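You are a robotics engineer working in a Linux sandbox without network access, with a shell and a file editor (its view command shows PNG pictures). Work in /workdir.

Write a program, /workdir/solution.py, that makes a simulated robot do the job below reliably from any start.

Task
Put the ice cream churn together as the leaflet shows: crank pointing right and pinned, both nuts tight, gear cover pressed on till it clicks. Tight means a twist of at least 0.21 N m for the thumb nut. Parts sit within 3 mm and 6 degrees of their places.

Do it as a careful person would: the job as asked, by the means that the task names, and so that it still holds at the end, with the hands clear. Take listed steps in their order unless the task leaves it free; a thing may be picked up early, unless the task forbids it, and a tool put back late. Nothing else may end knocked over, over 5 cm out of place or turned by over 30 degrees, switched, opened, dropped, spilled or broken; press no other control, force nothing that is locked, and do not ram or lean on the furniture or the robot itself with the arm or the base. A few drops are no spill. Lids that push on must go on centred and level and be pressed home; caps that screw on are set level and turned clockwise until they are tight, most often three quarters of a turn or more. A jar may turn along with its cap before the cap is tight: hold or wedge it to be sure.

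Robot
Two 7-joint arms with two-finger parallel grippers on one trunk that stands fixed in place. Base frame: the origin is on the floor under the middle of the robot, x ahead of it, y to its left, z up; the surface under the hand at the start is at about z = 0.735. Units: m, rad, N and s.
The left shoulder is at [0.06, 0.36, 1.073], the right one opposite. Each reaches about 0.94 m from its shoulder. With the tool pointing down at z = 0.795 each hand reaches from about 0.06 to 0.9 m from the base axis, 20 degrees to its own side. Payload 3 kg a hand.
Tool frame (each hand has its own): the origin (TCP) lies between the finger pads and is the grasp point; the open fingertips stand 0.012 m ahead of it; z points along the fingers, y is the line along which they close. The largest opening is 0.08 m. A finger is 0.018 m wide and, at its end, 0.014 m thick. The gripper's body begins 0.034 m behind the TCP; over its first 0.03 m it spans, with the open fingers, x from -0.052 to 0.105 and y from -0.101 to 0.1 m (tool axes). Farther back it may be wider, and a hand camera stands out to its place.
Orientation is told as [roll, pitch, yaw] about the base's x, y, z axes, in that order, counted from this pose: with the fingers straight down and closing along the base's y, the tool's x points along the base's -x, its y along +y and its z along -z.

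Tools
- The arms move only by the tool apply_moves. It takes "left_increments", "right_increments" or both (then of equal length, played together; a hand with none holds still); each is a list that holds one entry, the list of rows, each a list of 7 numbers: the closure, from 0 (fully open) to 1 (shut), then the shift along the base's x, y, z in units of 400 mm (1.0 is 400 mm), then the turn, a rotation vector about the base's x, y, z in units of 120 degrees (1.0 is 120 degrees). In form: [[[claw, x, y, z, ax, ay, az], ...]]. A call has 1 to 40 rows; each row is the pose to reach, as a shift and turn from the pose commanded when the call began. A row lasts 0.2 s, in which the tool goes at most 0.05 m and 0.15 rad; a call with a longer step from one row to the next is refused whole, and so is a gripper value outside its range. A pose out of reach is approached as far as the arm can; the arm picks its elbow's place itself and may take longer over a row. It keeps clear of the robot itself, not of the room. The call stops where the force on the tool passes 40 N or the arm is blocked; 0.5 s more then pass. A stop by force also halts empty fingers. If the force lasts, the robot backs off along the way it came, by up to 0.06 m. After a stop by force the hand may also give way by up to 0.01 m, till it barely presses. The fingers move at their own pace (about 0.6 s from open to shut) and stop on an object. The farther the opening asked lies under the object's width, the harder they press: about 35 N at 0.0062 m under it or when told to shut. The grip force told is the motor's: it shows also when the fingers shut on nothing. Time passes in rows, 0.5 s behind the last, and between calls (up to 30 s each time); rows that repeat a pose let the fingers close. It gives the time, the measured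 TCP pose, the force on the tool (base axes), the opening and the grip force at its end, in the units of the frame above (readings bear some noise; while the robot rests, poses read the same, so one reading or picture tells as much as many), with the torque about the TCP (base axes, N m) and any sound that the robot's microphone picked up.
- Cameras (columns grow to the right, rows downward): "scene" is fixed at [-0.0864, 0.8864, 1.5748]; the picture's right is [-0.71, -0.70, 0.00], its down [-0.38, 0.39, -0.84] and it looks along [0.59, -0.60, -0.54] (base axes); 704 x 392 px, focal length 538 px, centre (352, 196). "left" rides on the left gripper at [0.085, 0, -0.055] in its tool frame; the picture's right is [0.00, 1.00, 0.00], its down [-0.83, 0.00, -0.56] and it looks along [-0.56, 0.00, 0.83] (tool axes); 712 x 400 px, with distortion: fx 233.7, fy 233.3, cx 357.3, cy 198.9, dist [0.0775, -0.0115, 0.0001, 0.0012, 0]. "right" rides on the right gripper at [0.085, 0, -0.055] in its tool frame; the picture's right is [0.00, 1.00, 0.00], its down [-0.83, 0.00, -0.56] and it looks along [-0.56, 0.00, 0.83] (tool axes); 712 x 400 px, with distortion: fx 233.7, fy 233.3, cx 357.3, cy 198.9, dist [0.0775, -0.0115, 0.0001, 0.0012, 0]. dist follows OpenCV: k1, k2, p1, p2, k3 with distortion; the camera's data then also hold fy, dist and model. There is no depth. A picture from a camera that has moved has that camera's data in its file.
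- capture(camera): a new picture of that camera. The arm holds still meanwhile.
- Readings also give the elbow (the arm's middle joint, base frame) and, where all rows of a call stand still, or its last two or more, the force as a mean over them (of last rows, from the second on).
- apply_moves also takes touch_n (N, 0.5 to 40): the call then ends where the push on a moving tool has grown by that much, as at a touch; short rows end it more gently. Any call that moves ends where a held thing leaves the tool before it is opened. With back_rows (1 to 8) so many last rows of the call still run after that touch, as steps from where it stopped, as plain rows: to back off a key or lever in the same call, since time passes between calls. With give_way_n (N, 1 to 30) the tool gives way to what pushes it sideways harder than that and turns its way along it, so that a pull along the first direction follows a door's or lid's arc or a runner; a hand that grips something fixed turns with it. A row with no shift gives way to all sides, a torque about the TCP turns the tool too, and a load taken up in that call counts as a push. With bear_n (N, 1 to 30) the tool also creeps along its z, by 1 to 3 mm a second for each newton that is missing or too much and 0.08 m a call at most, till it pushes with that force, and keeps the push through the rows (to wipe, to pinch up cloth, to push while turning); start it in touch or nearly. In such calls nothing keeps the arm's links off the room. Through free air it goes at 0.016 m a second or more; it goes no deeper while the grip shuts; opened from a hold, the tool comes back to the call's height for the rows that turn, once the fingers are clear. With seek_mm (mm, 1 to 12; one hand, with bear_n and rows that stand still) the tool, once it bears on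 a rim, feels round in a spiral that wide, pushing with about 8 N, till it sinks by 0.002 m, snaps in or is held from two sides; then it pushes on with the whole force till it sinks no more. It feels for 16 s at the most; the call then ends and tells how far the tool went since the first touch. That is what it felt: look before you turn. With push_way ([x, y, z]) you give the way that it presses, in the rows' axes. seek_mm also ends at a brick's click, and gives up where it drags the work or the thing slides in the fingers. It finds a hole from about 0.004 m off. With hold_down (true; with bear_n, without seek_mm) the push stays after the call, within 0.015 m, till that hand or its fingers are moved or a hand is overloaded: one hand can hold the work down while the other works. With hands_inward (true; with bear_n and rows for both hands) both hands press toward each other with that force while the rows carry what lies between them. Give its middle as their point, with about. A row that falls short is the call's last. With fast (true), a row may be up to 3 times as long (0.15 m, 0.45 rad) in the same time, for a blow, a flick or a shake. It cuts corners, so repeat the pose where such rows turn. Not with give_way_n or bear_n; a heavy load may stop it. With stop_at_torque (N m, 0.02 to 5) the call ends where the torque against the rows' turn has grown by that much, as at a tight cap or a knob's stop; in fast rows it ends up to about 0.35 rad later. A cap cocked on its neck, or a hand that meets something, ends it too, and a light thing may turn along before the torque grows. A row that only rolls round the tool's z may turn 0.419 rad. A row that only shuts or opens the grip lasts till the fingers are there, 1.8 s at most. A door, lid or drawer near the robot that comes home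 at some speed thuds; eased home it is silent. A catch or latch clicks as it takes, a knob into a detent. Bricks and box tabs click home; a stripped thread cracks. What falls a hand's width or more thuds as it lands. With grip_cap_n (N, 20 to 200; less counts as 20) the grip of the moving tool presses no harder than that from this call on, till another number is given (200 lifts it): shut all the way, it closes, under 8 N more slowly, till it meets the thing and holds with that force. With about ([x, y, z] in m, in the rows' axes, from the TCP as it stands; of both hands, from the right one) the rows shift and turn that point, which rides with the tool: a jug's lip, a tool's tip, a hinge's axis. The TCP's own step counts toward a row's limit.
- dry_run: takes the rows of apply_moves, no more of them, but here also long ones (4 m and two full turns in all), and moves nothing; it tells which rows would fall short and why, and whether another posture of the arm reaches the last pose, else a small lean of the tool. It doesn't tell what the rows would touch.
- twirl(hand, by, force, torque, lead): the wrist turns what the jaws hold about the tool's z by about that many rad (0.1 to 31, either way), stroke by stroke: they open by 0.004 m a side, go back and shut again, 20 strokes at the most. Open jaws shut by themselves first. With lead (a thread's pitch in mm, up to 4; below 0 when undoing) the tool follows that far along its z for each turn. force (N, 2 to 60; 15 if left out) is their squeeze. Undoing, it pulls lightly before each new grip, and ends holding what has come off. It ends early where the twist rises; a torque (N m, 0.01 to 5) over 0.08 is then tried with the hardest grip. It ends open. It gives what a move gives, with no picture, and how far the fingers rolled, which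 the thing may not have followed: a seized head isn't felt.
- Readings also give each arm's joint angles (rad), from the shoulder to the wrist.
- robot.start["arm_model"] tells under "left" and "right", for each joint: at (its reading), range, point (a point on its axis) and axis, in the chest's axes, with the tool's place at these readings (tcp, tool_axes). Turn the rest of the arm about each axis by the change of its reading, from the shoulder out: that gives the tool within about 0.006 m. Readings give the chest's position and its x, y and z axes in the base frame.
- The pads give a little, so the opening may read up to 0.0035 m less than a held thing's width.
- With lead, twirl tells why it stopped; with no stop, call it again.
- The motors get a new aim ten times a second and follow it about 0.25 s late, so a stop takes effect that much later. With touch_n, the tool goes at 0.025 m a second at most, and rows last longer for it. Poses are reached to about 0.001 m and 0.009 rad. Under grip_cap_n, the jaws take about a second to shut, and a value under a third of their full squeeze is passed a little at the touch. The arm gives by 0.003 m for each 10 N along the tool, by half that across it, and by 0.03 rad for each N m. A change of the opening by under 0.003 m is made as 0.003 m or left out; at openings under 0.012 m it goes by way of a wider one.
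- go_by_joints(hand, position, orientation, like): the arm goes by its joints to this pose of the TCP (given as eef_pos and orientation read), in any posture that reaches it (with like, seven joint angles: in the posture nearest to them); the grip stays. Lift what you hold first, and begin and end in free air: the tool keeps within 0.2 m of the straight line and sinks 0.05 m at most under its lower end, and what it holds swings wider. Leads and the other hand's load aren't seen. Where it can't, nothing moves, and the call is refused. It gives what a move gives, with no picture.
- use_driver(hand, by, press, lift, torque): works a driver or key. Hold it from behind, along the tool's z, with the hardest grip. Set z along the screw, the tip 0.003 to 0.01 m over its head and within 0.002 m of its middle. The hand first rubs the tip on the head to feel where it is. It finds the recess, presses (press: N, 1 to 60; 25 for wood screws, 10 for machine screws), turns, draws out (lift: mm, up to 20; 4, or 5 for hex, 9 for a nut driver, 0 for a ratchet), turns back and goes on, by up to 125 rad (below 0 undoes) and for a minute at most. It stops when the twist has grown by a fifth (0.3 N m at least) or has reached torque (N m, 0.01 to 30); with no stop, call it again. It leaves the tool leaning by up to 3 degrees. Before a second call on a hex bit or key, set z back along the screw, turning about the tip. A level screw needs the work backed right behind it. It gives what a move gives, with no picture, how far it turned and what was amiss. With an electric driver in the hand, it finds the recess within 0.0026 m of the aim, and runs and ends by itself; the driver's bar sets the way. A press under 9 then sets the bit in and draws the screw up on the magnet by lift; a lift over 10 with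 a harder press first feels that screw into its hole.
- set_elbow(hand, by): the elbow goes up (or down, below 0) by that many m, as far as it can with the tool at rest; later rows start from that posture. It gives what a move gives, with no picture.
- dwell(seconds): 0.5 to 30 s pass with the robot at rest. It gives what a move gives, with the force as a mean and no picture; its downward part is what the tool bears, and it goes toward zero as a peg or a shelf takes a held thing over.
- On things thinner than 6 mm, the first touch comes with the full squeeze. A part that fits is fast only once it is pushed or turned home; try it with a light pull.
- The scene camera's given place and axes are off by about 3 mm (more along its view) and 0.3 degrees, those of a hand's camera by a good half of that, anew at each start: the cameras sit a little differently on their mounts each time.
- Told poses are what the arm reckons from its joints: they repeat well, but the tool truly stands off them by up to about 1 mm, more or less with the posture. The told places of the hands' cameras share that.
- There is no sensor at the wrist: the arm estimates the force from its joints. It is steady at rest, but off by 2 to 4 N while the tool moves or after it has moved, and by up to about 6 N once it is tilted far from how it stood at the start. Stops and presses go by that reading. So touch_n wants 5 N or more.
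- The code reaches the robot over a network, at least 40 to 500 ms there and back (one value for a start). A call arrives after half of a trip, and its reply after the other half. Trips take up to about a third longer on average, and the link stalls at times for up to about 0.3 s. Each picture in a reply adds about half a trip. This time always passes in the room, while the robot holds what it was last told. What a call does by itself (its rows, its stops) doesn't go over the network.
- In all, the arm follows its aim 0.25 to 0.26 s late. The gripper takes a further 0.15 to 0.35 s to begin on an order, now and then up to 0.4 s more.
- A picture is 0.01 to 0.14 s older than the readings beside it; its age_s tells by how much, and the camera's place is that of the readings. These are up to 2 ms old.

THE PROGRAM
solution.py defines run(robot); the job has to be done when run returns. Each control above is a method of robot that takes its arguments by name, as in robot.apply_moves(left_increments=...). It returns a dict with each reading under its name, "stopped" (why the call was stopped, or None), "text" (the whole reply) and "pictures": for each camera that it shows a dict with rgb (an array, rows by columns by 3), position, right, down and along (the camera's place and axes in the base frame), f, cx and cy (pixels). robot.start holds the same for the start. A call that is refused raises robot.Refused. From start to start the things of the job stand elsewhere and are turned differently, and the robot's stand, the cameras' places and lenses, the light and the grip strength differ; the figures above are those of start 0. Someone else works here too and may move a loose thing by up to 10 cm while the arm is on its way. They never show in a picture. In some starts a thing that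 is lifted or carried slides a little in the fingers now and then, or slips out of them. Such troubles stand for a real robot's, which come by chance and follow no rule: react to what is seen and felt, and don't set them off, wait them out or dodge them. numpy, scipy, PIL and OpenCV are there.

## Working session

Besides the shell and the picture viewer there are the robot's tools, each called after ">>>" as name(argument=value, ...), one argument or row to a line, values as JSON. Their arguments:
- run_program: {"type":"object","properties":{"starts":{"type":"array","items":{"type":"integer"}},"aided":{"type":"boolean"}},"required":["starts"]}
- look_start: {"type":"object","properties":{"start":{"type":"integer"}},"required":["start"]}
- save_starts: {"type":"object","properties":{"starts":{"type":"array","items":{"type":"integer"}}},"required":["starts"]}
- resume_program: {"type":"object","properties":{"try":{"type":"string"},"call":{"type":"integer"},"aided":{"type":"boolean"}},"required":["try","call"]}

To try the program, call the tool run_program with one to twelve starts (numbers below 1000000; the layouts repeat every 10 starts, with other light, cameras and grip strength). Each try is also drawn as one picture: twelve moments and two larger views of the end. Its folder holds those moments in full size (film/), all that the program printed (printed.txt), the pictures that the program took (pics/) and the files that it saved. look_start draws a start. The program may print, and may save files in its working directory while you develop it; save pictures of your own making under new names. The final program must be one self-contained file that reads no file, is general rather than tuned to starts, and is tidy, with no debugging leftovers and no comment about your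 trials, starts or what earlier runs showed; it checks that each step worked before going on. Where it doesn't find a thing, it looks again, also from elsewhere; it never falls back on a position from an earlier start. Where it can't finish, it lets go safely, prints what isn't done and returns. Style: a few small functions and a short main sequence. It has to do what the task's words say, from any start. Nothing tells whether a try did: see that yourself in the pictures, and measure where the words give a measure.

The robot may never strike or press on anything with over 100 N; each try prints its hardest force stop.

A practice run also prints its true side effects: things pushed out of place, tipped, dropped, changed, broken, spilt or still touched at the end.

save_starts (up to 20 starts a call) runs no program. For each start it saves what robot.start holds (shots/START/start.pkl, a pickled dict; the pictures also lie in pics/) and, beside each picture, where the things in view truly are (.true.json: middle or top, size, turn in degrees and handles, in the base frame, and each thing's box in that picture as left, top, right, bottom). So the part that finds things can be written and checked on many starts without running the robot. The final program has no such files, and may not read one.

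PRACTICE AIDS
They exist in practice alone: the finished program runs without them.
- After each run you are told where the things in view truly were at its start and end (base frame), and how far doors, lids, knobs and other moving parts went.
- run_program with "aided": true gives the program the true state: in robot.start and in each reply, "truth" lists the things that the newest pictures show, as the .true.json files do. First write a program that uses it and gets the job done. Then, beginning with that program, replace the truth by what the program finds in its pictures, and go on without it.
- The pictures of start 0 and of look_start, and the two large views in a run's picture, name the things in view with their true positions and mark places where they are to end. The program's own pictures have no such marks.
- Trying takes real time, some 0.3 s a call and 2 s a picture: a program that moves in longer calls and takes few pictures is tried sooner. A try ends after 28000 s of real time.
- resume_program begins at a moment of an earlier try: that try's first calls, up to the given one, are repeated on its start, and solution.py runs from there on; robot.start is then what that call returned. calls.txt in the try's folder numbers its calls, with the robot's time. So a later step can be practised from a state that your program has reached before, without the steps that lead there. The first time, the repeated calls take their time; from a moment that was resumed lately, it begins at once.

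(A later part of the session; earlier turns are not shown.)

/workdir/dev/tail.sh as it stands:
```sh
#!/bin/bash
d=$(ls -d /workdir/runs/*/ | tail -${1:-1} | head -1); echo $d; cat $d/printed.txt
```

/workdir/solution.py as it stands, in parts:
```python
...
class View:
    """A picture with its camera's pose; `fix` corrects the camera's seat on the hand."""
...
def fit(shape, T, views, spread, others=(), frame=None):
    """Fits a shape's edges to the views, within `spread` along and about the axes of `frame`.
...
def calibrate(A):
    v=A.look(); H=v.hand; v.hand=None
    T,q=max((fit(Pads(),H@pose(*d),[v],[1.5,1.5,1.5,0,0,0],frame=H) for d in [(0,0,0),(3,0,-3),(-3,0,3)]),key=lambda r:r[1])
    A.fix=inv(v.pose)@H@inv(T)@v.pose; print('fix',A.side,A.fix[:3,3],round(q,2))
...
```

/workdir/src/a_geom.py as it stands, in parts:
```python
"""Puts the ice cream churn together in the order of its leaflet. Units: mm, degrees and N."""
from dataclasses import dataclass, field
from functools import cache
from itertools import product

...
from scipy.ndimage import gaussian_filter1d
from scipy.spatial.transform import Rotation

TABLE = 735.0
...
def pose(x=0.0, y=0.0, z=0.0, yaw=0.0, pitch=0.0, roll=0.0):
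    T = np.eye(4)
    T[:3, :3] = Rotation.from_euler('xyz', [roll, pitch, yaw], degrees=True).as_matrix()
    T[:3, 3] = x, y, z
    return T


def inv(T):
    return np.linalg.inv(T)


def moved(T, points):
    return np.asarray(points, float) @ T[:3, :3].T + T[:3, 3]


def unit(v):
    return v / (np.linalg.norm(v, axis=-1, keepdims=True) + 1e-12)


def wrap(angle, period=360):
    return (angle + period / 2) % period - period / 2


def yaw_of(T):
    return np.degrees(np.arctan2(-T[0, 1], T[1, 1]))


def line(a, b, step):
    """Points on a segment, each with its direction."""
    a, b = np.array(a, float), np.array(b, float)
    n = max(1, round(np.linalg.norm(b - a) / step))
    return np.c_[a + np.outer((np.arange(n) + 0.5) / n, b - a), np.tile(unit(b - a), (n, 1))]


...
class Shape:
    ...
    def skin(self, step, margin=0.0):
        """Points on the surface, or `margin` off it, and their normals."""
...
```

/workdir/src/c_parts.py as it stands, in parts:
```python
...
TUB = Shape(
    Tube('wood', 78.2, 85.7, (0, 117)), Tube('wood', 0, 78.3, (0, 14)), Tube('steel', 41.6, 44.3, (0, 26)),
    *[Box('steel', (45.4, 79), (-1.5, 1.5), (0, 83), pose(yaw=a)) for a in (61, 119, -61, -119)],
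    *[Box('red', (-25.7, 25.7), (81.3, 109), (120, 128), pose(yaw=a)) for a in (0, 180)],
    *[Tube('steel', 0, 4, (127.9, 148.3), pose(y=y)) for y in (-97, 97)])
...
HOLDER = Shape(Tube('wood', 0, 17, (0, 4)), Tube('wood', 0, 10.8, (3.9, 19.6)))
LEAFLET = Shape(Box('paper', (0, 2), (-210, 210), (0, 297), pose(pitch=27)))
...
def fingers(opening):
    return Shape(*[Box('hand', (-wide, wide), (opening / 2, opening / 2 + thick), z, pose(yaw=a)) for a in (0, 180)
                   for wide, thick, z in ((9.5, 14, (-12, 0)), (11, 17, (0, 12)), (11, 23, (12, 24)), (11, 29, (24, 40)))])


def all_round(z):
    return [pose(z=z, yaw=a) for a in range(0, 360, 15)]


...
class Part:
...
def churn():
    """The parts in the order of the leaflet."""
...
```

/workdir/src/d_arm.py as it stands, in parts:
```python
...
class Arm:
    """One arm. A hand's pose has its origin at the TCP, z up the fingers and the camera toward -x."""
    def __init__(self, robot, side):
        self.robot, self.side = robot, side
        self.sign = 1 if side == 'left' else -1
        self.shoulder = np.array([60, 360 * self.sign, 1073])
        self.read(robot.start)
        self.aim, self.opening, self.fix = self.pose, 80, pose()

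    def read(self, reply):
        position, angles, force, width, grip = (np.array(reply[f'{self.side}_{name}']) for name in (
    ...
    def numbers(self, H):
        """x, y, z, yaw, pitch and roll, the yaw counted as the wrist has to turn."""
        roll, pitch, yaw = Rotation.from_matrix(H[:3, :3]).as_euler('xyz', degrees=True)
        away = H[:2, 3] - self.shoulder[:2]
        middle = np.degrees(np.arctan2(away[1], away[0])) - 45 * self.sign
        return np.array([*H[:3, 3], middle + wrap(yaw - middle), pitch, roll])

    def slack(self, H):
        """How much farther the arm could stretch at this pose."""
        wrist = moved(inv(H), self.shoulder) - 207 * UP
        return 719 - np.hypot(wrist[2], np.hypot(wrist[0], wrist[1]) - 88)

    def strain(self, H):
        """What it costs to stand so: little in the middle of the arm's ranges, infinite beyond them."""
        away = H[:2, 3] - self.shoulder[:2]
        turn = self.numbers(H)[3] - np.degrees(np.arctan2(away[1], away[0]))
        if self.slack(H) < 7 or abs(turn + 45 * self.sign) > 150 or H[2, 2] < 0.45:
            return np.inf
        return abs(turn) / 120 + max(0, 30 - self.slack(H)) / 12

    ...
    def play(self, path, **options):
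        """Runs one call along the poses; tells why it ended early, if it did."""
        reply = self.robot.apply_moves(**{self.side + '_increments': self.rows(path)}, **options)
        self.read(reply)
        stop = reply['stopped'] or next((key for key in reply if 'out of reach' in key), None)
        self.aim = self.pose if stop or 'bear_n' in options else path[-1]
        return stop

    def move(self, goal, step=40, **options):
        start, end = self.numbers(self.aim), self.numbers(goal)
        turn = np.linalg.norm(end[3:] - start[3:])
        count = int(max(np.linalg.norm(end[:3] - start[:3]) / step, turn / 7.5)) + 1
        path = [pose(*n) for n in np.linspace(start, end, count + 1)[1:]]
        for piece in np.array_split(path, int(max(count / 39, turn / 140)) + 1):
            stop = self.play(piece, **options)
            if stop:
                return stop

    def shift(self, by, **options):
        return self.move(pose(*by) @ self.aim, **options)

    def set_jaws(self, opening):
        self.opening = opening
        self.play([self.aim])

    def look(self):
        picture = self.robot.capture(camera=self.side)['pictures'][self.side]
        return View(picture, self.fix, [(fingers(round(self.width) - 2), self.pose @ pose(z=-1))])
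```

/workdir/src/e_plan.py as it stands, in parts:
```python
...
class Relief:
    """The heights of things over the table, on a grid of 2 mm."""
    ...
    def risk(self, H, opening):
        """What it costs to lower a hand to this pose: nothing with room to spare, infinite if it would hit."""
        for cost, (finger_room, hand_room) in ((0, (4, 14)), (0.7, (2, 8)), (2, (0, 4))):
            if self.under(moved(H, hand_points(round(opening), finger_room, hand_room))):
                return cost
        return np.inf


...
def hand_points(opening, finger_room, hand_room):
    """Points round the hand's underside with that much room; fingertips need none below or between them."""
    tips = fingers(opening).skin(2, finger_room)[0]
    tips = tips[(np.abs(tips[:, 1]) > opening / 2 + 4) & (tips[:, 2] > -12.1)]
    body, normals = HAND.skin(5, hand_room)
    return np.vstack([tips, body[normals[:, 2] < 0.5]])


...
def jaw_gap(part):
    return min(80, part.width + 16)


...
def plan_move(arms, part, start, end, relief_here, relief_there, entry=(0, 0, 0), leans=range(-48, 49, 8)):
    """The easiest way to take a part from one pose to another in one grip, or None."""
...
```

```bash
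cd /workdir; python3 - <<'E'
s=open('/workdir/src/d_arm.py').read()
a=s.index('    def move(self, goal'); b=s.index('    def shift(')
s=s[:a]+'''    def path(self, goal, step=35):
        start, end = self.numbers(self.aim), self.numbers(goal)
        count = int(max(np.linalg.norm(end[:3] - start[:3]) / step, np.linalg.norm(end[3:] - start[3:]) / 7)) + 1
        return [pose(*n) for n in np.linspace(start, end, count + 1)[1:]]

    def drawn_in(self, H):
        while self.slack(H) < 2:
            H = pose(*unit(self.shoulder - H[:3, 3])) @ H
        return H

    def move(self, goal, step=35, **options):
        """Goes straight to the pose, or as nearly as the arm reaches, by `step` mm a row."""
        path = [self.drawn_in(H) for H in self.path(goal, step)]
        turn = np.linalg.norm((self.numbers(goal) - self.numbers(self.aim))[3:])
        for piece in np.array_split(path, int(max(len(path) / 39, turn / 140)) + 1):
            stop = self.play(piece, **options)
            if stop:
                return stop

'''+s[b:]
s=s.replace('''    def set_jaws(self''','''    def twirl(self, **options):
        self.read(self.robot.twirl(hand=self.side, **options))
        self.aim, self.opening = self.pose, min(80, self.width)

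    def set_jaws(self''')
s=s.replace('''        self.aim, self.opening, self.fix = self.pose, 80, pose()
''','''        self.aim, self.opening, self.fix = self.pose, 80, pose()
        self.home = pose(470, 400 * self.sign, 1060)
''')
s=s.replace('''    def look(self):''','''    def calibrate(self, picture):
        """Finds how the camera truly sits from the outlines of the open finger pads."""
        view, H = View(picture), self.pose
        guesses = [H @ pose(d, 0, -d) @ inv(H) for d in (0, 3, -3)]
        fits = [(g, *fit([(PadOutlines(), g @ H)], [view], H, (1.5, 1.5, 1.5, 0, 0, 0))) for g in guesses]
        guess, motion, _ = max(fits, key=lambda f: f[2])
        self.fix = inv(view.pose) @ inv(motion @ guess) @ view.pose

    def look(self):''')
open('/workdir/src/d_arm.py','w').write(s)
s=open('/workdir/src/c_parts.py').read()
s=s.replace('''def all_round(z):''','''class PadOutlines:
    """The edges of the open pads that stand out best in the hand's camera."""
    low, high = np.zeros(3), np.ones(3)
    corners = np.array([[-6.05, 43.26, -11.94], [-7.21, 50.39, -11.09], [-9.46, 49.04, 4.66], [8.91, 48.39, 5.28],
                        [10.13, 43.12, 4.5]])

    def edges(self, eye):
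        e = np.vstack([line(0.9 * a + 0.1 * b, 0.1 * a + 0.9 * b, 0.7)
                       for c in (self.corners, self.corners * [1, -1, 1]) for a, b in zip(c, c[1:])])
        return e[:, :3], e[:, 3:]

    def hides(self, points, eye):
        return np.zeros(len(points), bool)


def all_round(z):''')
open('/workdir/src/c_parts.py','w').write(s)
E
cat > src/g_job.py <<'E'


# ---------------------------------------------------------------- the job

class Setback(Exception):
    """A step went wrong and may be tried again."""


WORK_SPOT = pose(722, 80, TABLE)


def apart(A, B):
    """The distance and the angle between two poses."""
    return np.linalg.norm(A[:3, 3] - B[:3, 3]), np.degrees(Rotation.from_matrix(A[:3, :3].T @ B[:3, :3]).magnitude())


class Job:
    def __init__(self, robot):
        self.robot, self.arms = robot, [Arm(robot, 'left'), Arm(robot, 'right')]
        self.parts = churn()
        self.tub, self.props = self.parts[0], [Part('leaflet', LEAFLET), Part('holder', HOLDER, 0)]
        self.held = None
        for arm in self.arms:
            arm.calibrate(robot.start['pictures'][arm.side])

    def bodies(self, *but):
        return [p.body for p in self.parts + self.props if p.pose is not None and p not in but]

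    def relief(self, *but):
        return Relief(self.bodies(*but))

    # -------- moving

    def travel(self, arm, goal, load=np.zeros((0, 3))):
        """Rises clear of all that stands and goes over the goal; `load` are held points in the hand's frame."""
        for other in self.arms:
            if other is not arm and apart(other.aim, other.home)[0] > 5:
                self.cruise(other, other.home)
        self.cruise(arm, goal, load)

    def cruise(self, arm, goal, load=np.zeros((0, 3))):
        points = np.vstack([hand_points(80, 0, 4), load])
        depth = -min((points @ H[2, :3]).min() for H in [arm.aim, *arm.path(goal)])
        tops = [moved(T, shape.skin(6)[0])[:, 2].max() for shape, T in self.bodies(self.props[0], self.held)]
        height = max(tops + [TABLE + 150]) + 14 + depth
        if arm.aim[2, 3] < height:
            self.go(arm, pose(z=height - arm.aim[2, 3]) @ arm.aim, 25)
        self.go(arm, pose(z=max(0, height - goal[2, 3])) @ goal, 35)

    def go(self, arm, goal, step, **options):
        stop = arm.move(goal, step, **options)
        if stop:
            raise Setback(stop)

    # -------- measuring

    def measure(self, part, views):
        """Refines where a part stands on the table."""
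        frame = pose(*part.pose[:3, 3])
        motion, quality = fit([part.body], views, frame, (2, 2, 0, 0, 0, 3 * bool(part.period)), self.bodies(part))
        part.pose = motion @ part.pose
        return quality

    def measure_churn(self, views, centre, within=999):
        """Refines where the tub and all that is on it stand, from the edges near a point."""
        built = [p for p in self.parts if p.mounted]
        motion, quality = fit([p.body for p in built], views, pose(*centre), (2, 2, 0, 0, 0, 1), self.bodies(*built), within)
        for p in built:
            p.pose = motion @ p.pose
        return quality

    # -------- taking and putting

    def take(self, part, plan):
        """Grips the part and lifts it; gives its pose in the hand."""
        arm, grip, planned = plan.arm, inv(part.pose) @ plan.start @ plan.grip, part.pose
        arm.opening = jaw_gap(part)
        self.travel(arm, part.pose @ grip)
        views = [self.check(arm)]
        self.measure(part, views)
        self.go(arm, pose(z=40) @ part.pose @ grip, 15)
        views.append(self.check(arm))
        self.measure(part, views)
        if apart(planned, part.pose)[0] > 5:
            raise Setback(f'the {part.name} has moved')
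        self.go(arm, pose(z=22) @ part.pose @ grip, 9)
        self.go(arm, part.pose @ grip, 4, touch_n=8)
        arm.set_jaws(0)
        if abs(arm.width - part.width) > 3:
            raise Setback(f'the {part.name} is not in the grip')
        in_hand = inv(arm.pose) @ part.pose
        self.held = part
        self.go(arm, pose(z=25) @ arm.aim, 6)
        return in_hand

    def bring(self, arm, part, in_hand, place):
        """Carries the part to a pose; looks how it lies in the hand there."""
        self.travel(arm, place @ inv(in_hand), moved(in_hand, part.shape.skin(6)[0]))
        self.go(arm, place @ inv(in_hand), 15)
        view = arm.look()
        part.pose = arm.pose @ in_hand
        motion, quality = fit([part.body], [view], arm.pose, (1.5, 0.7, 0.2, 1, 2, 1), self.bodies(part))
        part.pose = motion @ part.pose
        return view, inv(arm.pose) @ part.pose

    def let_go(self, arm, part, in_hand):
        part.pose, self.held = arm.pose @ in_hand, None
        arm.set_jaws(min(80, arm.width + 6))
        self.go(arm, pose(z=30) @ arm.aim, 8)

    def set_aside(self, part, plan):
        arm, in_hand = plan.arm, self.take(part, plan)
        in_hand = in_hand @ inv(part.pose) @ part.pose
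        end = plan.end @ plan.grip @ in_hand
        end = pose(*plan.end[:3, 3], yaw_of(end))
        _, in_hand = self.bring(arm, part, in_hand, pose(z=25) @ end)
        arm.move(pose(z=-3) @ end @ inv(in_hand), 3, touch_n=6)
        self.let_go(arm, part, in_hand)
        part.pose = pose(*part.pose[:2, 3], TABLE, yaw_of(part.pose))

    def free_spots(self, part, *more):
        """Poses on the table with room round them, the nearest first."""
        near = cKDTree(np.vstack([moved(T, shape.skin(6)[0])[:, :2] for shape, T in [*self.bodies(part), *more]]))
        spots = [pose(x, y, TABLE) for x in range(575, 800, 25) for y in range(-350, 526, 25)]
        rooms = [near.query(moved(T, part.shape.skin(6)[0])[:, :2])[0].min() for T in spots]
        costs = [apart(T, part.pose)[0] - 6 * min(room, 80) for T, room in zip(spots, rooms)]
        return [spots[i] for i in np.argsort(costs) if rooms[i] > 25]

    def plan_mount(self, part, start):
        end, others = part.parent.pose @ part.seat, self.bodies(part)
        leans = [0] if part.name == 'nut' else range(-48, 49, 8)
        return plan_move(self.arms, part, start, end, Relief([*others, (part.shape, start)]), Relief(others), part.entry, leans)

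    def plan_aside(self, part, spots):
        here, there = self.relief(), self.relief(part)
        return next(filter(None, (plan_move(self.arms, part, part.pose, T, here, there) for T in spots[:12])), None)

    def fetch_tub(self):
        tub = self.tub
        for _ in range(4):
            way = [pose(*p, yaw_of(tub.pose)) for p in np.linspace(tub.pose[:3, 3], WORK_SPOT[:3, 3], 5)]
            for part in self.parts[1:]:
                points = moved(part.pose, part.shape.skin(6)[0])[:, :2]
                if min(np.linalg.norm(points - T[:2, 3], axis=1).min() for T in way[1:]) < 86 + 30 and part.name != 'pin':
                    self.set_aside(part, self.plan_aside(part, self.free_spots(part, *[(TUB, T) for T in way])))
            self.pull_tub()
            if apart(tub.pose, WORK_SPOT)[0] < 12:
                return

    def pull_tub(self):
        """Slides the tub by its rim, gripped where the pull also turns it square."""
        tub, relief, options = self.tub, self.relief(), []
        shift, turn = WORK_SPOT[:2, 3] - tub.pose[:2, 3], np.radians(wrap(-yaw_of(tub.pose), 180))
        for arm, angle, flip in product(self.arms, range(0, 360, 5), (90, -90)):
            grip = pose(yaw=angle) @ pose(82, 0, 108, flip)
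            lever = (tub.pose @ grip)[:2, 3] - tub.pose[:2, 3]
            miss = abs(lever[0] * shift[1] - lever[1] * shift[0] - 60 ** 2 * turn) - 0.2 * lever @ shift
            cost = arm.strain(tub.pose @ grip) + arm.strain(WORK_SPOT @ grip)
            options.append((miss / 200 + cost + relief.risk(tub.pose @ grip, 30), arm, grip))
        _, arm, grip = min(options, key=lambda option: option[0])
        arm.opening = 30
        self.travel(arm, tub.pose @ grip)
        self.measure(tub, [self.check(arm)])
        self.go(arm, pose(z=25) @ tub.pose @ grip, 15)
        self.go(arm, tub.pose @ grip, 4, touch_n=8)
        arm.set_jaws(0)
        self.go(arm, WORK_SPOT @ grip, 6)
        arm.set_jaws(30)
        self.go(arm, pose(z=70) @ arm.aim, 12)
        tub.pose = WORK_SPOT
        view = arm.look()
        motion, quality = fit([tub.body], [view], tub.pose @ pose(*grip[:2, 3]), (2, 2, 0, 0, 0, 5), self.bodies(tub))
        tub.pose = motion @ tub.pose
E
sed -i 's/^from scipy.spatial.transform/from scipy.spatial import cKDTree\nfrom scipy.spatial.transform/; s/import dataclass, field/import dataclass/' src/a_geom.py
cat > dev/aid.py <<'E'

# ---- dev aids
np.set_printoptions(precision=1, suppress=True, linewidth=220)
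NAMES={'churn tub':'tub','cream can':'can','churn dasher':'dasher','can lid':'lid','freezer pack':'pack','gear frame':'frame','drive gear':'gear','churn crank':'crank','crank pin':'pin','thumb nut':'nut','gear cover':'cover'}
OFF={'frame':(30,0),'crank':(30,35),'pack':(10,0)}
def truths(r):
    out={}
    for t in r.get('truth',[]):
        if t['name'] in NAMES:
            n=NAMES[t['name']]; out.setdefault(n,[]).append(pose(t['centre'][0]*1000,t['centre'][1]*1000,t['foot_top_z'][0]*1000,t['yaw']+90)@pose(*OFF.get(n,(0,0))))
    return out
def nums(T): return np.r_[T[:3,3],Rotation.from_matrix(T[:3,:3]).as_euler('xyz',degrees=True)[::-1]]
def log(A,tag,stop=None):
    r=A.reply
    print('#%d'%A.robot._n,A.side[0],tag,nums(A.pose),'F',A.force,'T',r[A.side+'_torque'],'w %.1f g %.0f'%(A.width,A.grip),(stop or '').split('): ')[-1][:50])
def extra(r):
    for k in r:
        if k not in ('text','truth','pictures','stopped','t','arm_model') and not k.startswith(('left_','right_','chest','stop')) and 'joints allow' not in k: print('   >',k,':',r[k])
_read=Arm.read
def read(s,r):
    _read(s,r); extra(r)
Arm.read=read
LAST={}
def look(s):
    r=s.robot.capture(camera=s.side); LAST.clear(); LAST.update(r)
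    return View(r['pictures'][s.side], s.fix, [(fingers(round(s.width) - 2), s.pose @ pose(z=-1))])
Arm.look=look
def survey(s):
    t=truths(s.robot.start)
    for k in t: t[k].sort(key=lambda T:-T[0,3])
    for p in s.parts: p.pose=t[p.name].pop(0)
    s.props[0].pose=pose(925,200,TABLE); s.props[1].pose=s.parts[-1].pose.copy()
Job.survey=survey
def check(s,arm):
    v=arm.look(); t=truths(LAST); bad=[]
    for n in t:
        for T in t[n]:
            ps=[p for p in s.parts if p.name==n]
            if min(apart(T,p.pose)[0] for p in ps)>8:
                p=max([p for p in ps],key=lambda p:min(apart(U,p.pose)[0] for U in t[n])-(999 if p.mounted else 0))
                if not p.mounted or n=='tub': print('MOVED',n,nums(p.pose),nums(T)); p.pose=T; bad.append(n)
    if bad: raise Setback('moved')
    return v
Job.check=check
import pickle
def save(job,tag):
    pickle.dump(([(p.pose,p.mounted) for p in job.parts+job.props],[(a.fix,a.aim,a.opening) for a in job.arms]),open(f'/workdir/state_{tag}.pkl','wb')); print('SAVED',tag,job.robot._n)
def true(*names):
    for t in LAST.get('truth',[]):
        if NAMES.get(t['name']) in names: print('   TRUE',t['name'],t['centre'],t['yaw'],t['tilt'],t['foot_top_z'])
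E
cat > dev/mk.sh <<'E'
#!/bin/bash
cd /workdir; cat src/*.py dev/aid.py - > solution.py
E
cat > dev/x1.py <<'E'
def down(job,part,extra_=3,release=True,**kw):
    plan=job.plan_mount(part,part.pose); arm=plan.arm
    print('==',part.name,arm.side,nums(plan.grip))
    turn=inv(part.parent.pose@part.seat)@plan.end
    sym=inv(part.pose)@plan.start
    ih=job.take(part,plan)@sym; log(arm,'took')
    seat=lambda: part.parent.pose@part.seat@turn
    ih0=ih
    view,ih=job.bring(arm,part,ih,pose(z=22)@seat()@pose(*part.entry))
    print('  in hand',nums(inv(ih0)@ih))
    s0=seat(); q=job.measure_churn([view],seat()[:3,3],130); print('  churn',nums(inv(s0)@seat()),'q %.2f'%q)
    H=seat()@inv(ih)
    if part.name=='crank':
        job.go(arm,seat()@pose(*part.entry)@inv(ih),4); log(arm,'front'); arm.look()
        s=arm.move(seat()@pose(extra_)@inv(ih),1.5,touch_n=7)
    else:
        job.go(arm,pose(z=part.entry[2]+3)@H,4)
        s=arm.move(pose(z=12)@H,4,touch_n=6) if part.entry[2]>30 else None
        s=s or arm.move(pose(z=-extra_)@H,1.2,touch_n=6)
    log(arm,'down',s); print('  rel seat',nums(inv(seat())@arm.pose@ih))
    if release:
        job.let_go(arm,part,ih); part.mounted=True; arm.look(); true(part.name,'tub')
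    return arm,ih,seat
E
(cat dev/x1.py; cat <<'E'
def run(robot):
    job=Job(robot); job.survey(); job.fetch_tub(); print('tub',nums(job.tub.pose)); true('tub')
    for part in job.parts[1:7]:
        down(job,part,6 if part.name=='lid' else 3); save(job,part.name)
E
) | dev/mk.sh
```

```text
(no output)
```

>>> run_program(
  starts=[0],
  aided=true,
)

```text
start 0: the program crashed; ended at 194 s after 117 calls; force stops 0; side effects: none; picture: runs/011_start0/film.png
truly, at the start (base frame, m): churn tub middle [0.758, 0.097, 0.809], turned -91.0 degrees; cream can middle [0.848, 0.311, 0.784], turned -89.0 degrees; churn dasher middle [0.842, 0.416, 0.799], turned -92.0 degrees; can lid middle [0.733, 0.288, 0.746], turned -98.0 degrees; freezer pack middle [0.764, 0.411, 0.79], turned -91.0 degrees; freezer pack middle [0.691, 0.479, 0.79], turned -79.0 degrees; gear frame middle [0.888, -0.18, 0.745], turned -83.0 degrees; drive gear middle [0.749, -0.131, 0.748], turned -114.0 degrees; churn crank middle [0.679, -0.13, 0.747], turned -90.0 degrees; crank pin middle [0.625, -0.065, 0.753], turned -90.0 degrees; thumb nut middle [0.584, 0.264, 0.744], turned -58.0 degrees; thumb nut middle [0.608, 0.167, 0.744], turned -79.0 degrees; gear cover middle [0.714, -0.258, 0.747], turned -123.0 degrees
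truly, at the end (base frame, m): churn tub middle [0.722, 0.09, 0.809], turned -84.0 degrees; cream can middle [0.722, 0.09, 0.798], turned -99.0 degrees; churn dasher middle [0.721, 0.091, 0.817], turned -84.0 degrees; can lid middle [0.722, 0.091, 0.851], turned -55.0 degrees; freezer pack middle [0.771, 0.096, 0.804], turned -84.0 degrees; freezer pack middle [0.671, 0.086, 0.804], turned 96.0 degrees; gear frame middle [0.885, -0.182, 0.745], turned -82.0 degrees; drive gear middle [0.749, -0.131, 0.748], turned -114.0 degrees; churn crank middle [0.679, -0.13, 0.747], turned -90.0 degrees; crank pin middle [0.625, -0.065, 0.753], turned -90.0 degrees; thumb nut middle [0.584, 0.264, 0.744], turned -58.0 degrees; thumb nut middle [0.608, 0.167, 0.744], turned -79.0 degrees; gear cover middle [0.714, -0.258, 0.747], turned -123.0 degrees; leaflet middle [1.075, 0.206, 0.868], turned -74.0 degrees
.78
#83 l down [780.7  96.9 854.6   5.8  -0.4   0. ] F [-2.6 -2.2 -0.2] T [0.16, -0.32, 0.02] w 22.4 g 35 the force on the tool changed by as much as was as
  rel seat [-0.8 -0.1  0.5  0.2 -0.1  0.3]
   TRUE churn tub [0.722, 0.09, 0.809] -84.0 0 [0.735, 0.883]
   TRUE freezer pack [0.771, 0.096, 0.804] -84.0 0 [0.749, 0.859]
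   TRUE freezer pack [0.691, 0.479, 0.79] -79.0 0 [0.735, 0.845]
SAVED pack 86
== pack left [  0.    0.  108.6   0.   16.    0. ]
#95 l took [700.6 483.  868.5  10.7  15.9  -0.3] F [-1.3  0.2 -2.2] T [0.0, -0.26, -0.17] w 22.4 g 35 
  in hand [-0.6  0.8  0.3  0.3  0.   0.3]
  churn [-0.5  0.3  0.   0.1  0.   0. ] q 0.71
#103 l down [ 660.7   85.4  856.8 -174.2   15.9   -0.7] F [-2.1 -1.3 -1.8] T [-0.02, -0.09, 0.05] w 22.4 g 35 the force on the tool changed by as much as was as
  rel seat [-0.2 -0.8  0.   0.3  0.  -0. ]
   TRUE churn tub [0.722, 0.09, 0.809] -84.0 0 [0.735, 0.883]
   TRUE freezer pack [0.771, 0.096, 0.804] -84.0 0 [0.749, 0.859]
   TRUE freezer pack [0.671, 0.086, 0.804] 96.0 0 [0.749, 0.859]
SAVED pack 106
== frame right [-37.    0.   17.4   0.  -24.    0. ]
#117 r took [ 881.4 -180.7  777.5    7.   -24.     0. ] F [ 0.2 -1.1 -5.1] T [0.06, 0.31, -0.23] w 22.0 g 35 
   > heard : thud
Traceback (most recent call last):
  File "solution.py", line 822, in run
    down(job,part,6 if part.name=='lid' else 3); save(job,part.name)
    ~~~~^^^^^^^^^^^^^^^^^^^^^^^^^^^^^^^^^^^^^^^
  File "solution.py", line 804, in down
    view,ih=job.bring(arm,part,ih,pose(z=22)@seat()@pose(*part.entry))
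            ~~~~~~~~~^^^^^^^^^^^^^^^^^^^^^^^^^^^^^^^^^^^^^^^^^^^^^^^^^
  File "solution.py", line 670, in bring
    self.travel(arm, place @ inv(in_hand), moved(in_hand, part.shape.skin(6)[0]))
    ~~~~~~~~~~~^^^^^^^^^^^^^^^^^^^^^^^^^^^^^^^^^^^^^^^^^^^^^^^^^^^^^^^^^^^^^^^^^^
  File "solution.py", line 611, in travel
    self.cruise(arm, goal, load)
    ~~~~~~~~~~~^^^^^^^^^^^^^^^^^
  File "solution.py", line 619, in cruise
    self.go(arm, pose(z=height - arm.aim[2, 3]) @ arm.aim, 25)
    ~~~~~~~^^^^^^^^^^^^^^^^^^^^^^^^^^^^^^^^^^^^^^^^^^^^^^^^^^^
  File "solution.py", line 625, in go
    raise Setback(stop)
<run_path>.Setback: stopped in row 6 (right hand): the held thing left the tool; the commanded pose is now the measured one
```

```bash
cd /workdir; dev/tail.sh | head -30 | cut -c1-200; grep -n "" runs/011_start0/calls.txt | tail -4 | cut -c1-200; head -20 runs/007_start0/printed.txt | cut -c1-160; grep -n "left the tool" runs/00*/printed.txt | cut -c1-200
```

```text
/workdir/runs/011_start0/
tub [722.5  91.  735.    5.9   0.    0. ]
   TRUE churn tub [0.722, 0.09, 0.809] -84.0 0 [0.735, 0.883]
== can left [ 0.  0. 86.  0.  0.  0.]
#19 l took [848.4 312.1 845.8 -29.   -0.1   0. ] F [-0.7 -0.8 -2.6] T [-0.01, -0.12, -0.05] w 75.5 g 34 
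  in hand [ 0.2  0.8  0.9 -0.  -0.7  0.6]
  churn [-0.4  0.2  0.  -0.2  0.   0. ] q 0.73
#26 l down [723.   90.8 835.7 -39.2   0.5  -0.4] F [-2.5 -0.5 -1.4] T [-0.03, -0.32, 0.04] w 75.2 g 34 the force on the tool changed by as much as was as
  rel seat [ 0.3  0.4  1.2  0.1 -0.1  0.1]
   TRUE churn tub [0.722, 0.09, 0.809] -84.0 0 [0.735, 0.883]
   TRUE cream can [0.722, 0.09, 0.798] -99.0 0 [0.749, 0.847]
SAVED can 29
== dasher left [  0.    0.  120.4   0.   -8.    0. ]
#38 l took [841.4 416.3 880.2  -2.8  -7.8   0.1] F [-1.6  1.5 -1.1] T [-0.19, -0.28, -0.11] w 8.6 g 35 
  in hand [-0.2 -0.1  0.1  3.   0.3  0.4]
  churn [-0.4 -0.1  0.   0.   0.   0. ] q 0.74
#45 l down [721.4  91.3 873.6   2.8  -7.9  -0.1] F [-1.1  0.7  2.1] T [-0.08, -0.04, -0.01] w 8.6 g 35 the force on the tool changed by as much as was as
  rel seat [-0.1  0.1  1.2  0.2  0.2  0.2]
   TRUE churn tub [0.722, 0.09, 0.809] -84.0 0 [0.735, 0.883]
   TRUE churn dasher [0.721, 0.091, 0.817] -84.0 0 [0.753, 0.881]
SAVED dasher 48
== lid left [ 0.  0. 24.  0.  0.  0.]
#57 l took [732.7 289.8 783.9 -68.3  -0.2  -0.4] F [-1.4  1.9 -0.5] T [-0.29, -0.21, -0.06] w 25.3 g 35 
  in hand [ 0.6 -0.3  0.1 -0.   0.7  0.1]
  churn [ 0.1 -0.2 -0.  -0.2  0.   0. ] q 0.65
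#64 l down [720.9  92.4 863.9 -25.4  -1.   -0.6] F [ 0.2 -0.1  2. ] T [-0.09, -0.11, -0.02] w 25.3 g 34 the force on the tool changed by as much as was as
  rel seat [-0.   0.4  0.  -0.5 -0.1 -0.2]
   TRUE churn tub [0.722, 0.09, 0.809] -84.0 0 [0.735, 0.883]
   TRUE can lid [0.722, 0.091, 0.851] -55.0 0 [0.84, 0.862]
SAVED lid 67
114:114 189.6 s apply_moves
115:115 190.7 s apply_moves
116:116 192.3 s apply_moves
117:117 194.2 s apply_moves
#2 SHOT left 
#3 SHOT right 
#4 l go [677.1  98.2 922.9] st 0.584 err [ 0.6 -0.2 -0.1] [0.  0.2 0. ] F [1.1, 0.5, -0.2] T [-0.11, 0.07, 0.0] w 0.04 0.0
#5 l go [676.4  98.2 843. ] st 0.582 err [-0.1 -0.2  0. ] [-0.2  0.  -0.1] F [0.0, -0.3, 1.8] T [0.01, 0.01, 0.09] w 0.04 0.1
#6 l go [676.6  98.5 842.8] st 0.582 err [ 0.1  0.1 -0.2] [-0.2 -0.1  0.1] F [0.2, -0.6, 1.8] T [0.11, -0.06, 0.21] w 0.0066 34.8
#7 l go [645.5  55.5 841.9] st 0.573 err [ 2.   5.5 -1.1] [0.3 0.  1.2] F [2.1, 8.2, 0.2] T [0.33, 0.11, 0.66] w 0.0101 34.5
#8 l go [645.6  55.6 841.9] st 0.573 err [ 2.1  5.6 -1.1] [0.3 0.  1.2] F [-0.7, -1.2, 0.7] T [0.1, -0.07, -0.07] w 0.0398 0.0
#9 l go [700.4  50.4 949.6] st 0.629 err [ 0.4  0.4 -0.4] [-0.1  0.   0. ] F [-2.6, -0.3, 0.0] T [-0.05, -0.22, 0.06] w 0.0799 0.1
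#10 SHOT left tub
   TRUE churn tub [0.724, 0.074, 0.809] -77.0 0 [0.735, 0.883]
#11 l go [740.1  50.1 929.4] st 0.662 err [ 0.1  0.1 -0.6] [-0.1  0.1 -0.2] F [-0.7, 0.8, -0.2] T [-0.16, -0.1, 0.1] w 0.0799 0.1
#12 SHOT left tub
#13 l go [779.5 279.8 950.3] st 0.642 err [-0.5 -0.2  0.3] [-0.3  0.1 -0.3] F [-1.2, 0.6, 0.8] T [-0.2, -0.09, -0.05] w 0.0799 0.1
#14 SHOT left 
#15 l go [810.9 310.7 950.6] st 0.670 err [-0.1 -0.3  0.6] [-0.1  0.2 -0.2] F [-0.7, -0.2, 1.5] T [-0.05, -0.1, -0.09] w 0.0297 0.1
#16 l go [811.  311.  887.5] st 0.665 err [0.  0.  0.5] [-0.   0.2  0. ] F [1.2, 0.9, -1.3] T [-0.16, 0.14, -0.05] w 0.0297 0.0
#17 SHOT left pre
#18 l go [811.4 311.3 851.6] st 0.665 err [ 0.4  0.3 -0.4] [-0.   0.3  0. ] F [-2.2, -0.1, 2.3] T [-0.03, -0.27, 0.0] w 0.0297 0.1
#19 l fix [810.6 310.7 852.8] st 0.663 err [0.  0.  0.4] [-0.1 -0.2  0. ] F [-1.0, 0.0, 2.0] T [-0.04, -0.16, -0.08] w 0.0297 0.0
#20 l fix [810.9 311.5 851.7] st 0.666 err [-0.1  0.5  0.1] [-0.2  0.1  0. ] F [-1.4, 0.2, 2.1] T [-0.05, -0.24, -0.06] w 0.0297 0.1
runs/007_start0/printed.txt:26:   STOPPED stopped in row 4 (left hand): the held thing left the tool; the commanded pose is now the measured one
runs/007_start0/printed.txt:27:   > stopped in row 4 (left hand) : the held thing left the tool; the commanded pose is now the measured one
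```

View /workdir/runs/011_start0/film.png

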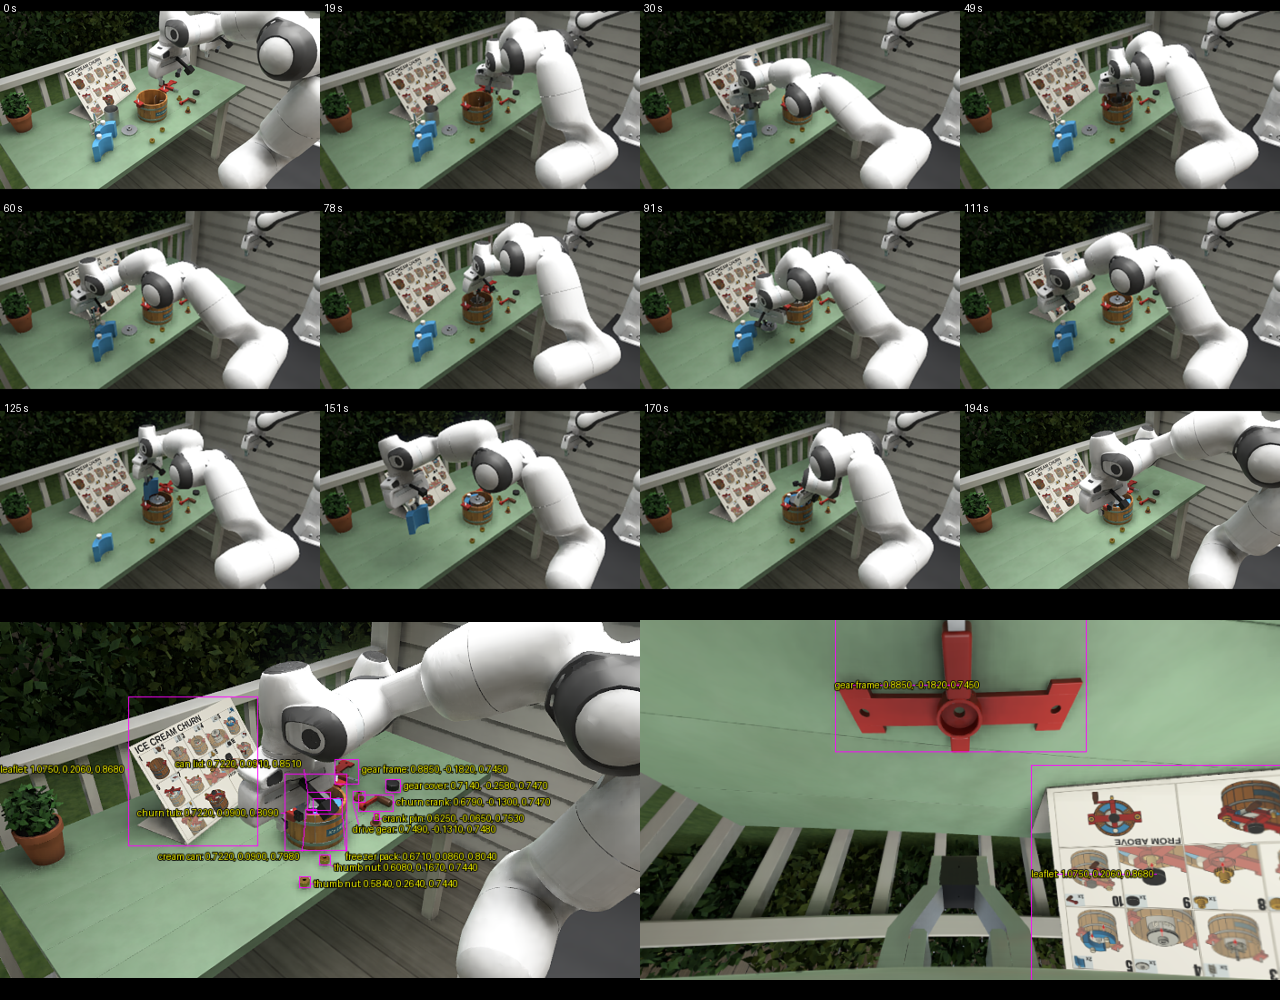

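```bash
cd /workdir; cat >> dev/aid.py <<'E'
STATE=None
def restore(robot):
    job=Job.__new__(Job); job.robot=robot; job.arms=[Arm(robot,'left'),Arm(robot,'right')]; job.parts=churn(); job.tub=job.parts[0]; job.props=[Part('leaflet', LEAFLET), Part('holder', HOLDER, 0)]; job.held=None
    ps,ar=pickle.loads(STATE)
    for p,(T,m) in zip(job.parts+job.props,ps): p.pose,p.mounted=T,m
    for a,(f,aim,o) in zip(job.arms,ar): a.fix,a.aim,a.opening=f,aim,o
    return job
E
sed -i "s#open(f'/workdir/state_{tag}.pkl','wb')#open(f'state_{job.robot._n}.pkl','wb')#" dev/aid.py; ls /workdir/*.pkl runs/011_start0; mkdir -p states; mv state_*.pkl states/ 2>/dev/null; cat > dev/st.py <<'E'
import sys; print('STATE=',repr(open(sys.argv[1],'rb').read()))
E
(cat dev/x1.py; python3 dev/st.py states/state_pack.pkl; cat <<'E'
def run(robot):
    job=restore(robot); part=job.parts[6]
    plan=job.plan_mount(part,part.pose); arm=plan.arm
    ih=job.take(part,plan); log(arm,'took')
    for i in range(7):
        v=arm.look(); m,q=fit([(FRAME,arm.pose@ih)],[v],arm.pose,(1.5,1,1.5,2,4,1)); print(nums(inv(arm.pose@ih)@m@arm.pose@ih),'%.2f'%q); true('frame')
        s=arm.shift((0,0,25),step=6); log(arm,'up',s)
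        if s: break
E
) | dev/mk.sh
```

```text
/workdir/state_can.pkl
/workdir/state_dasher.pkl
/workdir/state_lid.pkl
/workdir/state_pack.pkl

runs/011_start0:
calls.txt
film
film.png
pics
printed.txt
solution.py
```

>>> resume_program(
  try="011_start0",
  call=106,
  aided=true,
)

```text
start 0: the program ran to its end; ended at 205 s after 19 calls; force stops 0; side effects: none; picture: runs/012_start0/film.png
truly, at the start (base frame, m): churn tub middle [0.758, 0.097, 0.809], turned -91.0 degrees; cream can middle [0.848, 0.311, 0.784], turned -89.0 degrees; churn dasher middle [0.842, 0.416, 0.799], turned -92.0 degrees; can lid middle [0.733, 0.288, 0.746], turned -98.0 degrees; freezer pack middle [0.764, 0.411, 0.79], turned -91.0 degrees; freezer pack middle [0.691, 0.479, 0.79], turned -79.0 degrees; gear frame middle [0.888, -0.18, 0.745], turned -83.0 degrees; drive gear middle [0.749, -0.131, 0.748], turned -114.0 degrees; churn crank middle [0.679, -0.13, 0.747], turned -90.0 degrees; crank pin middle [0.625, -0.065, 0.753], turned -90.0 degrees; thumb nut middle [0.584, 0.264, 0.744], turned -58.0 degrees; thumb nut middle [0.608, 0.167, 0.744], turned -79.0 degrees; gear cover middle [0.714, -0.258, 0.747], turned -123.0 degrees
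truly, at the end (base frame, m): churn tub middle [0.722, 0.09, 0.809], turned -84.0 degrees; cream can middle [0.722, 0.09, 0.798], turned -99.0 degrees; churn dasher middle [0.721, 0.091, 0.817], turned -84.0 degrees; can lid middle [0.722, 0.091, 0.851], turned -55.0 degrees; freezer pack middle [0.771, 0.096, 0.804], turned -84.0 degrees; freezer pack middle [0.671, 0.086, 0.804], turned 96.0 degrees; gear frame middle [0.886, -0.18, 0.745], turned -83.0 degrees; drive gear middle [0.749, -0.131, 0.748], turned -114.0 degrees; churn crank middle [0.679, -0.13, 0.747], turned -90.0 degrees; crank pin middle [0.625, -0.065, 0.753], turned -90.0 degrees; thumb nut middle [0.584, 0.264, 0.744], turned -58.0 degrees; thumb nut middle [0.608, 0.167, 0.744], turned -79.0 degrees; gear cover middle [0.714, -0.258, 0.747], turned -123.0 degrees; leaflet middle [1.075, 0.206, 0.868], turned -74.0 degrees
#12 r took [ 881.1 -181.2  777.5    7.2  -23.8    0.1] F [ 0.9 -1.2 -5.2] T [0.05, 0.2, 0.07] w 22.0 g 34 
[ 1.  -0.  -0.6 -0.1 -0.2  0.1] 0.72
   TRUE gear frame [0.887, -0.18, 0.77] -83.0 0 [0.759, 0.781]
#14 r up [ 881.3 -180.9  803.2    7.2  -23.8    0.1] F [ 0.6 -0.9 -5.5] T [-0.02, 0.23, -0.22] w 22.0 g 36 
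[ 0.6 -0.3 -1.4 -0.1 -0.1  0.1] 0.74
   TRUE gear frame [0.887, -0.18, 0.795] -83.0 0 [0.784, 0.806]
#16 r up [ 881.6 -180.5  827.7    7.2  -23.8    0.1] F [ 0.8  0.3 -6.4] T [-0.09, 0.23, -0.12] w 22.0 g 35 
[ 0.9 -0.6 -0.6 -0.1 -0.2  0.1] 0.72
   TRUE gear frame [0.887, -0.18, 0.82] -83.0 0 [0.809, 0.831]
#18 r up [ 881.8 -180.8  852.8    7.2  -23.8    0.1] F [ 0.3  0.3 -5.2] T [-0.1, 0.28, -0.29] w 22.0 g 35 
[ 0.5 -0.3 -0.9 -0.2 -0.2  0.1] 0.72
   TRUE gear frame [0.888, -0.18, 0.845] -83.0 0 [0.834, 0.856]
   > heard : thud
#20 r up [ 881.5 -181.   874.5    7.2  -24.     0.1] F [ 1.4 -1.5 -1.9] T [0.1, 0.21, -0.35] w 0.0 g 27 the held thing left the tool; the commanded pose i
```

```bash
cd /workdir; cat >> dev/x1.py <<'E'
def again(job,part,*a,**kw):
    for i in range(4):
        try: return down(job,part,*a,**kw)
        except Setback as e:
            print('SETBACK',e); job.held=None
            arm=max(job.arms,key=lambda a:apart(a.aim,a.home)[0]); arm.set_jaws(80); arm.look(); true(part.name)
            t=truths(LAST)[part.name]; part.pose=min(t,key=lambda T:apart(T,part.pose)[0])
E
(cat dev/x1.py; python3 dev/st.py states/state_pack.pkl; cat <<'E'
def run(robot):
    job=restore(robot); P=job.parts
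    again(job,P[6]); save(job,'')
    arm,ih,seat=again(job,P[7],release=False); arm.look(); true('nut'); save(job,'')
    for i in range(3):
        arm.twirl(by=12,lead=1.25,force=15); log(arm,'twirl',arm.reply['stopped']); print(arm.reply['text'][:500]); arm.look(); true('nut','tub')
E
) | dev/mk.sh
```

```text
(no output)
```

>>> resume_program(
  try="011_start0",
  call=106,
  aided=true,
)

```text
start 0: the program crashed; ended at 209 s after 20 calls; force stops 0; side effects: none; picture: runs/013_start0/film.png
truly, at the start (base frame, m): churn tub middle [0.758, 0.097, 0.809], turned -91.0 degrees; cream can middle [0.848, 0.311, 0.784], turned -89.0 degrees; churn dasher middle [0.842, 0.416, 0.799], turned -92.0 degrees; can lid middle [0.733, 0.288, 0.746], turned -98.0 degrees; freezer pack middle [0.764, 0.411, 0.79], turned -91.0 degrees; freezer pack middle [0.691, 0.479, 0.79], turned -79.0 degrees; gear frame middle [0.888, -0.18, 0.745], turned -83.0 degrees; drive gear middle [0.749, -0.131, 0.748], turned -114.0 degrees; churn crank middle [0.679, -0.13, 0.747], turned -90.0 degrees; crank pin middle [0.625, -0.065, 0.753], turned -90.0 degrees; thumb nut middle [0.584, 0.264, 0.744], turned -58.0 degrees; thumb nut middle [0.608, 0.167, 0.744], turned -79.0 degrees; gear cover middle [0.714, -0.258, 0.747], turned -123.0 degrees
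truly, at the end (base frame, m): churn tub middle [0.722, 0.09, 0.809], turned -84.0 degrees; cream can middle [0.722, 0.09, 0.798], turned -99.0 degrees; churn dasher middle [0.722, 0.091, 0.817], turned -84.0 degrees; can lid middle [0.722, 0.091, 0.851], turned -55.0 degrees; freezer pack middle [0.771, 0.096, 0.804], turned -84.0 degrees; freezer pack middle [0.671, 0.086, 0.804], turned 96.0 degrees; gear frame middle [0.691, 0.088, 0.873], turned -84.0 degrees; drive gear middle [0.749, -0.131, 0.748], turned -114.0 degrees; churn crank middle [0.679, -0.13, 0.747], turned -90.0 degrees; crank pin middle [0.625, -0.065, 0.753], turned -90.0 degrees; thumb nut middle [0.584, 0.264, 0.744], turned -58.0 degrees; thumb nut middle [0.608, 0.167, 0.744], turned -79.0 degrees; gear cover middle [0.714, -0.258, 0.747], turned -123.0 degrees; leaflet middle [1.075, 0.206, 0.868], turned -74.0 degrees
== frame right [-37.    0.   17.4   0.  -24.    0. ]
#12 r took [ 881.1 -180.9  777.2    6.9  -23.8    0.2] F [ 0.   0.4 -6.1] T [-0.14, 0.35, -0.23] w 22.0 g 35 
  in hand [-0.5  0.1 -0.5 -0.4 -0.   0. ]
  churn [-1.3 -1.3  0.  -0.5  0.   0. ] q 0.52
#18 r down [684.9  86.7 899.1   5.8 -23.9   0. ] F [ 0.6 -1.1 -6.1] T [-0.03, 0.25, -0.14] w 22.0 g 35 the force on the tool changed by as much as was as
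  rel seat [-0.   0.3 17.8  0.2  0.1 -0.2]
   TRUE churn tub [0.722, 0.09, 0.809] -84.0 0 [0.735, 0.883]
   TRUE gear frame [0.691, 0.088, 0.873] -84.0 0 [0.863, 0.884]
SAVED  21
Traceback (most recent call last):
  File "solution.py", line 837, in run
    arm,ih,seat=again(job,P[7],release=False); arm.look(); true('nut'); save(job,'')
                ~~~~~^^^^^^^^^^^^^^^^^^^^^^^^
  File "solution.py", line 828, in again
    try: return down(job,part,*a,**kw)
                ~~~~^^^^^^^^^^^^^^^^^^
  File "solution.py", line 804, in down
    plan=job.plan_mount(part,part.pose); arm=plan.arm
                                             ^^^^^^^^
AttributeError: 'NoneType' object has no attribute 'arm'
```

```bash
cd /workdir; python3 - <<'E'
s=open('src/g_job.py').read()
a=s.index('    def set_aside('); b=s.index('    def free_spots(')
s=s[:a]+'''    def set_aside(self, part, plan):
        arm, in_hand = plan.arm, self.take(part, plan)
        _, in_hand = self.bring(arm, part, in_hand, pose(z=25) @ plan.end)
        arm.move(pose(z=-3) @ plan.end @ inv(in_hand), 3, touch_n=6)
        self.let_go(arm, part, in_hand)
        part.pose = pose(*part.pose[:2, 3], TABLE, yaw_of(part.pose))

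'''+s[b:]
s=s.replace('''        arm, grip, planned = plan.arm, inv(part.pose) @ plan.start @ plan.grip, part.pose
''','''        arm, grip, part.pose = plan.arm, plan.grip, plan.start
''').replace("apart(planned, part.pose)[0] > 5","apart(plan.start, part.pose)[0] > 5")
s=s.replace('''        return next(filter(None, (plan_move(self.arms, part, part.pose, T, here, there) for T in spots[:12])), None)
''','''        return next(filter(None, (plan_move(self.arms, part, part.pose, T, here, there) for T in islice(spots, 8))), None)

    def prepare(self, part):
        """A plan to mount the part; where it can't be had as it stands, it or a neighbour is set aside first."""
        for _ in range(5):
            plan = self.plan_mount(part, part.pose)
            if plan:
                return plan
            plan = self.plan_aside(part, (T for T in self.free_spots(part)[:60] if self.plan_mount(part, T)))
            if plan:
                self.set_aside(part, plan)
                continue
            for other in sorted(self.parts, key=lambda p: apart(p.pose, part.pose)[0])[1:5]:
                plan = not other.mounted and self.plan_aside(other, self.free_spots(other))
                if plan:
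                    self.set_aside(other, plan)
                    break
        raise Setback(f'no way to take the {part.name}')
''')
open('src/g_job.py','w').write(s)
s=open('dev/x1.py').read()
s=s.replace("plan=job.plan_mount(part,part.pose);","plan=job.prepare(part);").replace("ih=job.take(part,plan)@sym","ih=job.take(part,plan)")
open('dev/x1.py','w').write(s)
E
sed -i 's/import product/import islice, product/' src/a_geom.py; mv state_*.pkl states/
(cat dev/x1.py; python3 dev/st.py states/state_21.pkl; cat <<'E'
def run(robot):
    job=restore(robot); P=job.parts; P[6].pose=job.tub.pose@P[6].seat
    arm,ih,seat=again(job,P[7],release=False); arm.look(); true('nut'); save(job,'')
    for i in range(3):
        arm.twirl(by=12,lead=1.25,force=15); log(arm,'twirl',arm.reply['stopped']); print(arm.reply['text'][:300]); arm.look(); true('nut','tub')
E
) | dev/mk.sh; tail -3 runs/013_start0/calls.txt
```

```text
124 207.4 s apply_moves
125 208.8 s apply_moves
126 208.8 s capturemv: cannot stat 'state_*.pkl': No such file or directory
Traceback (most recent call last):
  File "/workdir/dev/st.py", line 1, in <module>
    import sys; print('STATE=',repr(open(sys.argv[1],'rb').read()))
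                                    ~~~~^^^^^^^^^^^^^^^^^^
FileNotFoundError: [Errno 2] No such file or directory: 'states/state_21.pkl'
```

```bash
cd /workdir; find . -name 'state_*.pkl' | head; cat > dev/res.sh <<'E'
#!/bin/bash
# res.sh STATEFILE < run code
cd /workdir; (cat dev/x1.py; python3 dev/st.py $1; cat -) | dev/mk.sh
E
chmod +x dev/res.sh; dev/res.sh runs/013_start0/state_21.pkl <<'E'
def run(robot):
    job=restore(robot); P=job.parts; P[6].pose=job.tub.pose@P[6].seat
    arm,ih,seat=again(job,P[7],release=False); arm.look(); true('nut'); save(job,'')
    for i in range(3):
        arm.twirl(by=12,lead=1.25,force=15); log(arm,'twirl',arm.reply['stopped']); print(arm.reply['text'][:300]); arm.look(); true('nut','tub')
E
```

```text
./states/state_lid.pkl
./states/state_can.pkl
./states/state_dasher.pkl
./states/state_pack.pkl
./runs/013_start0/state_21.pkl
```

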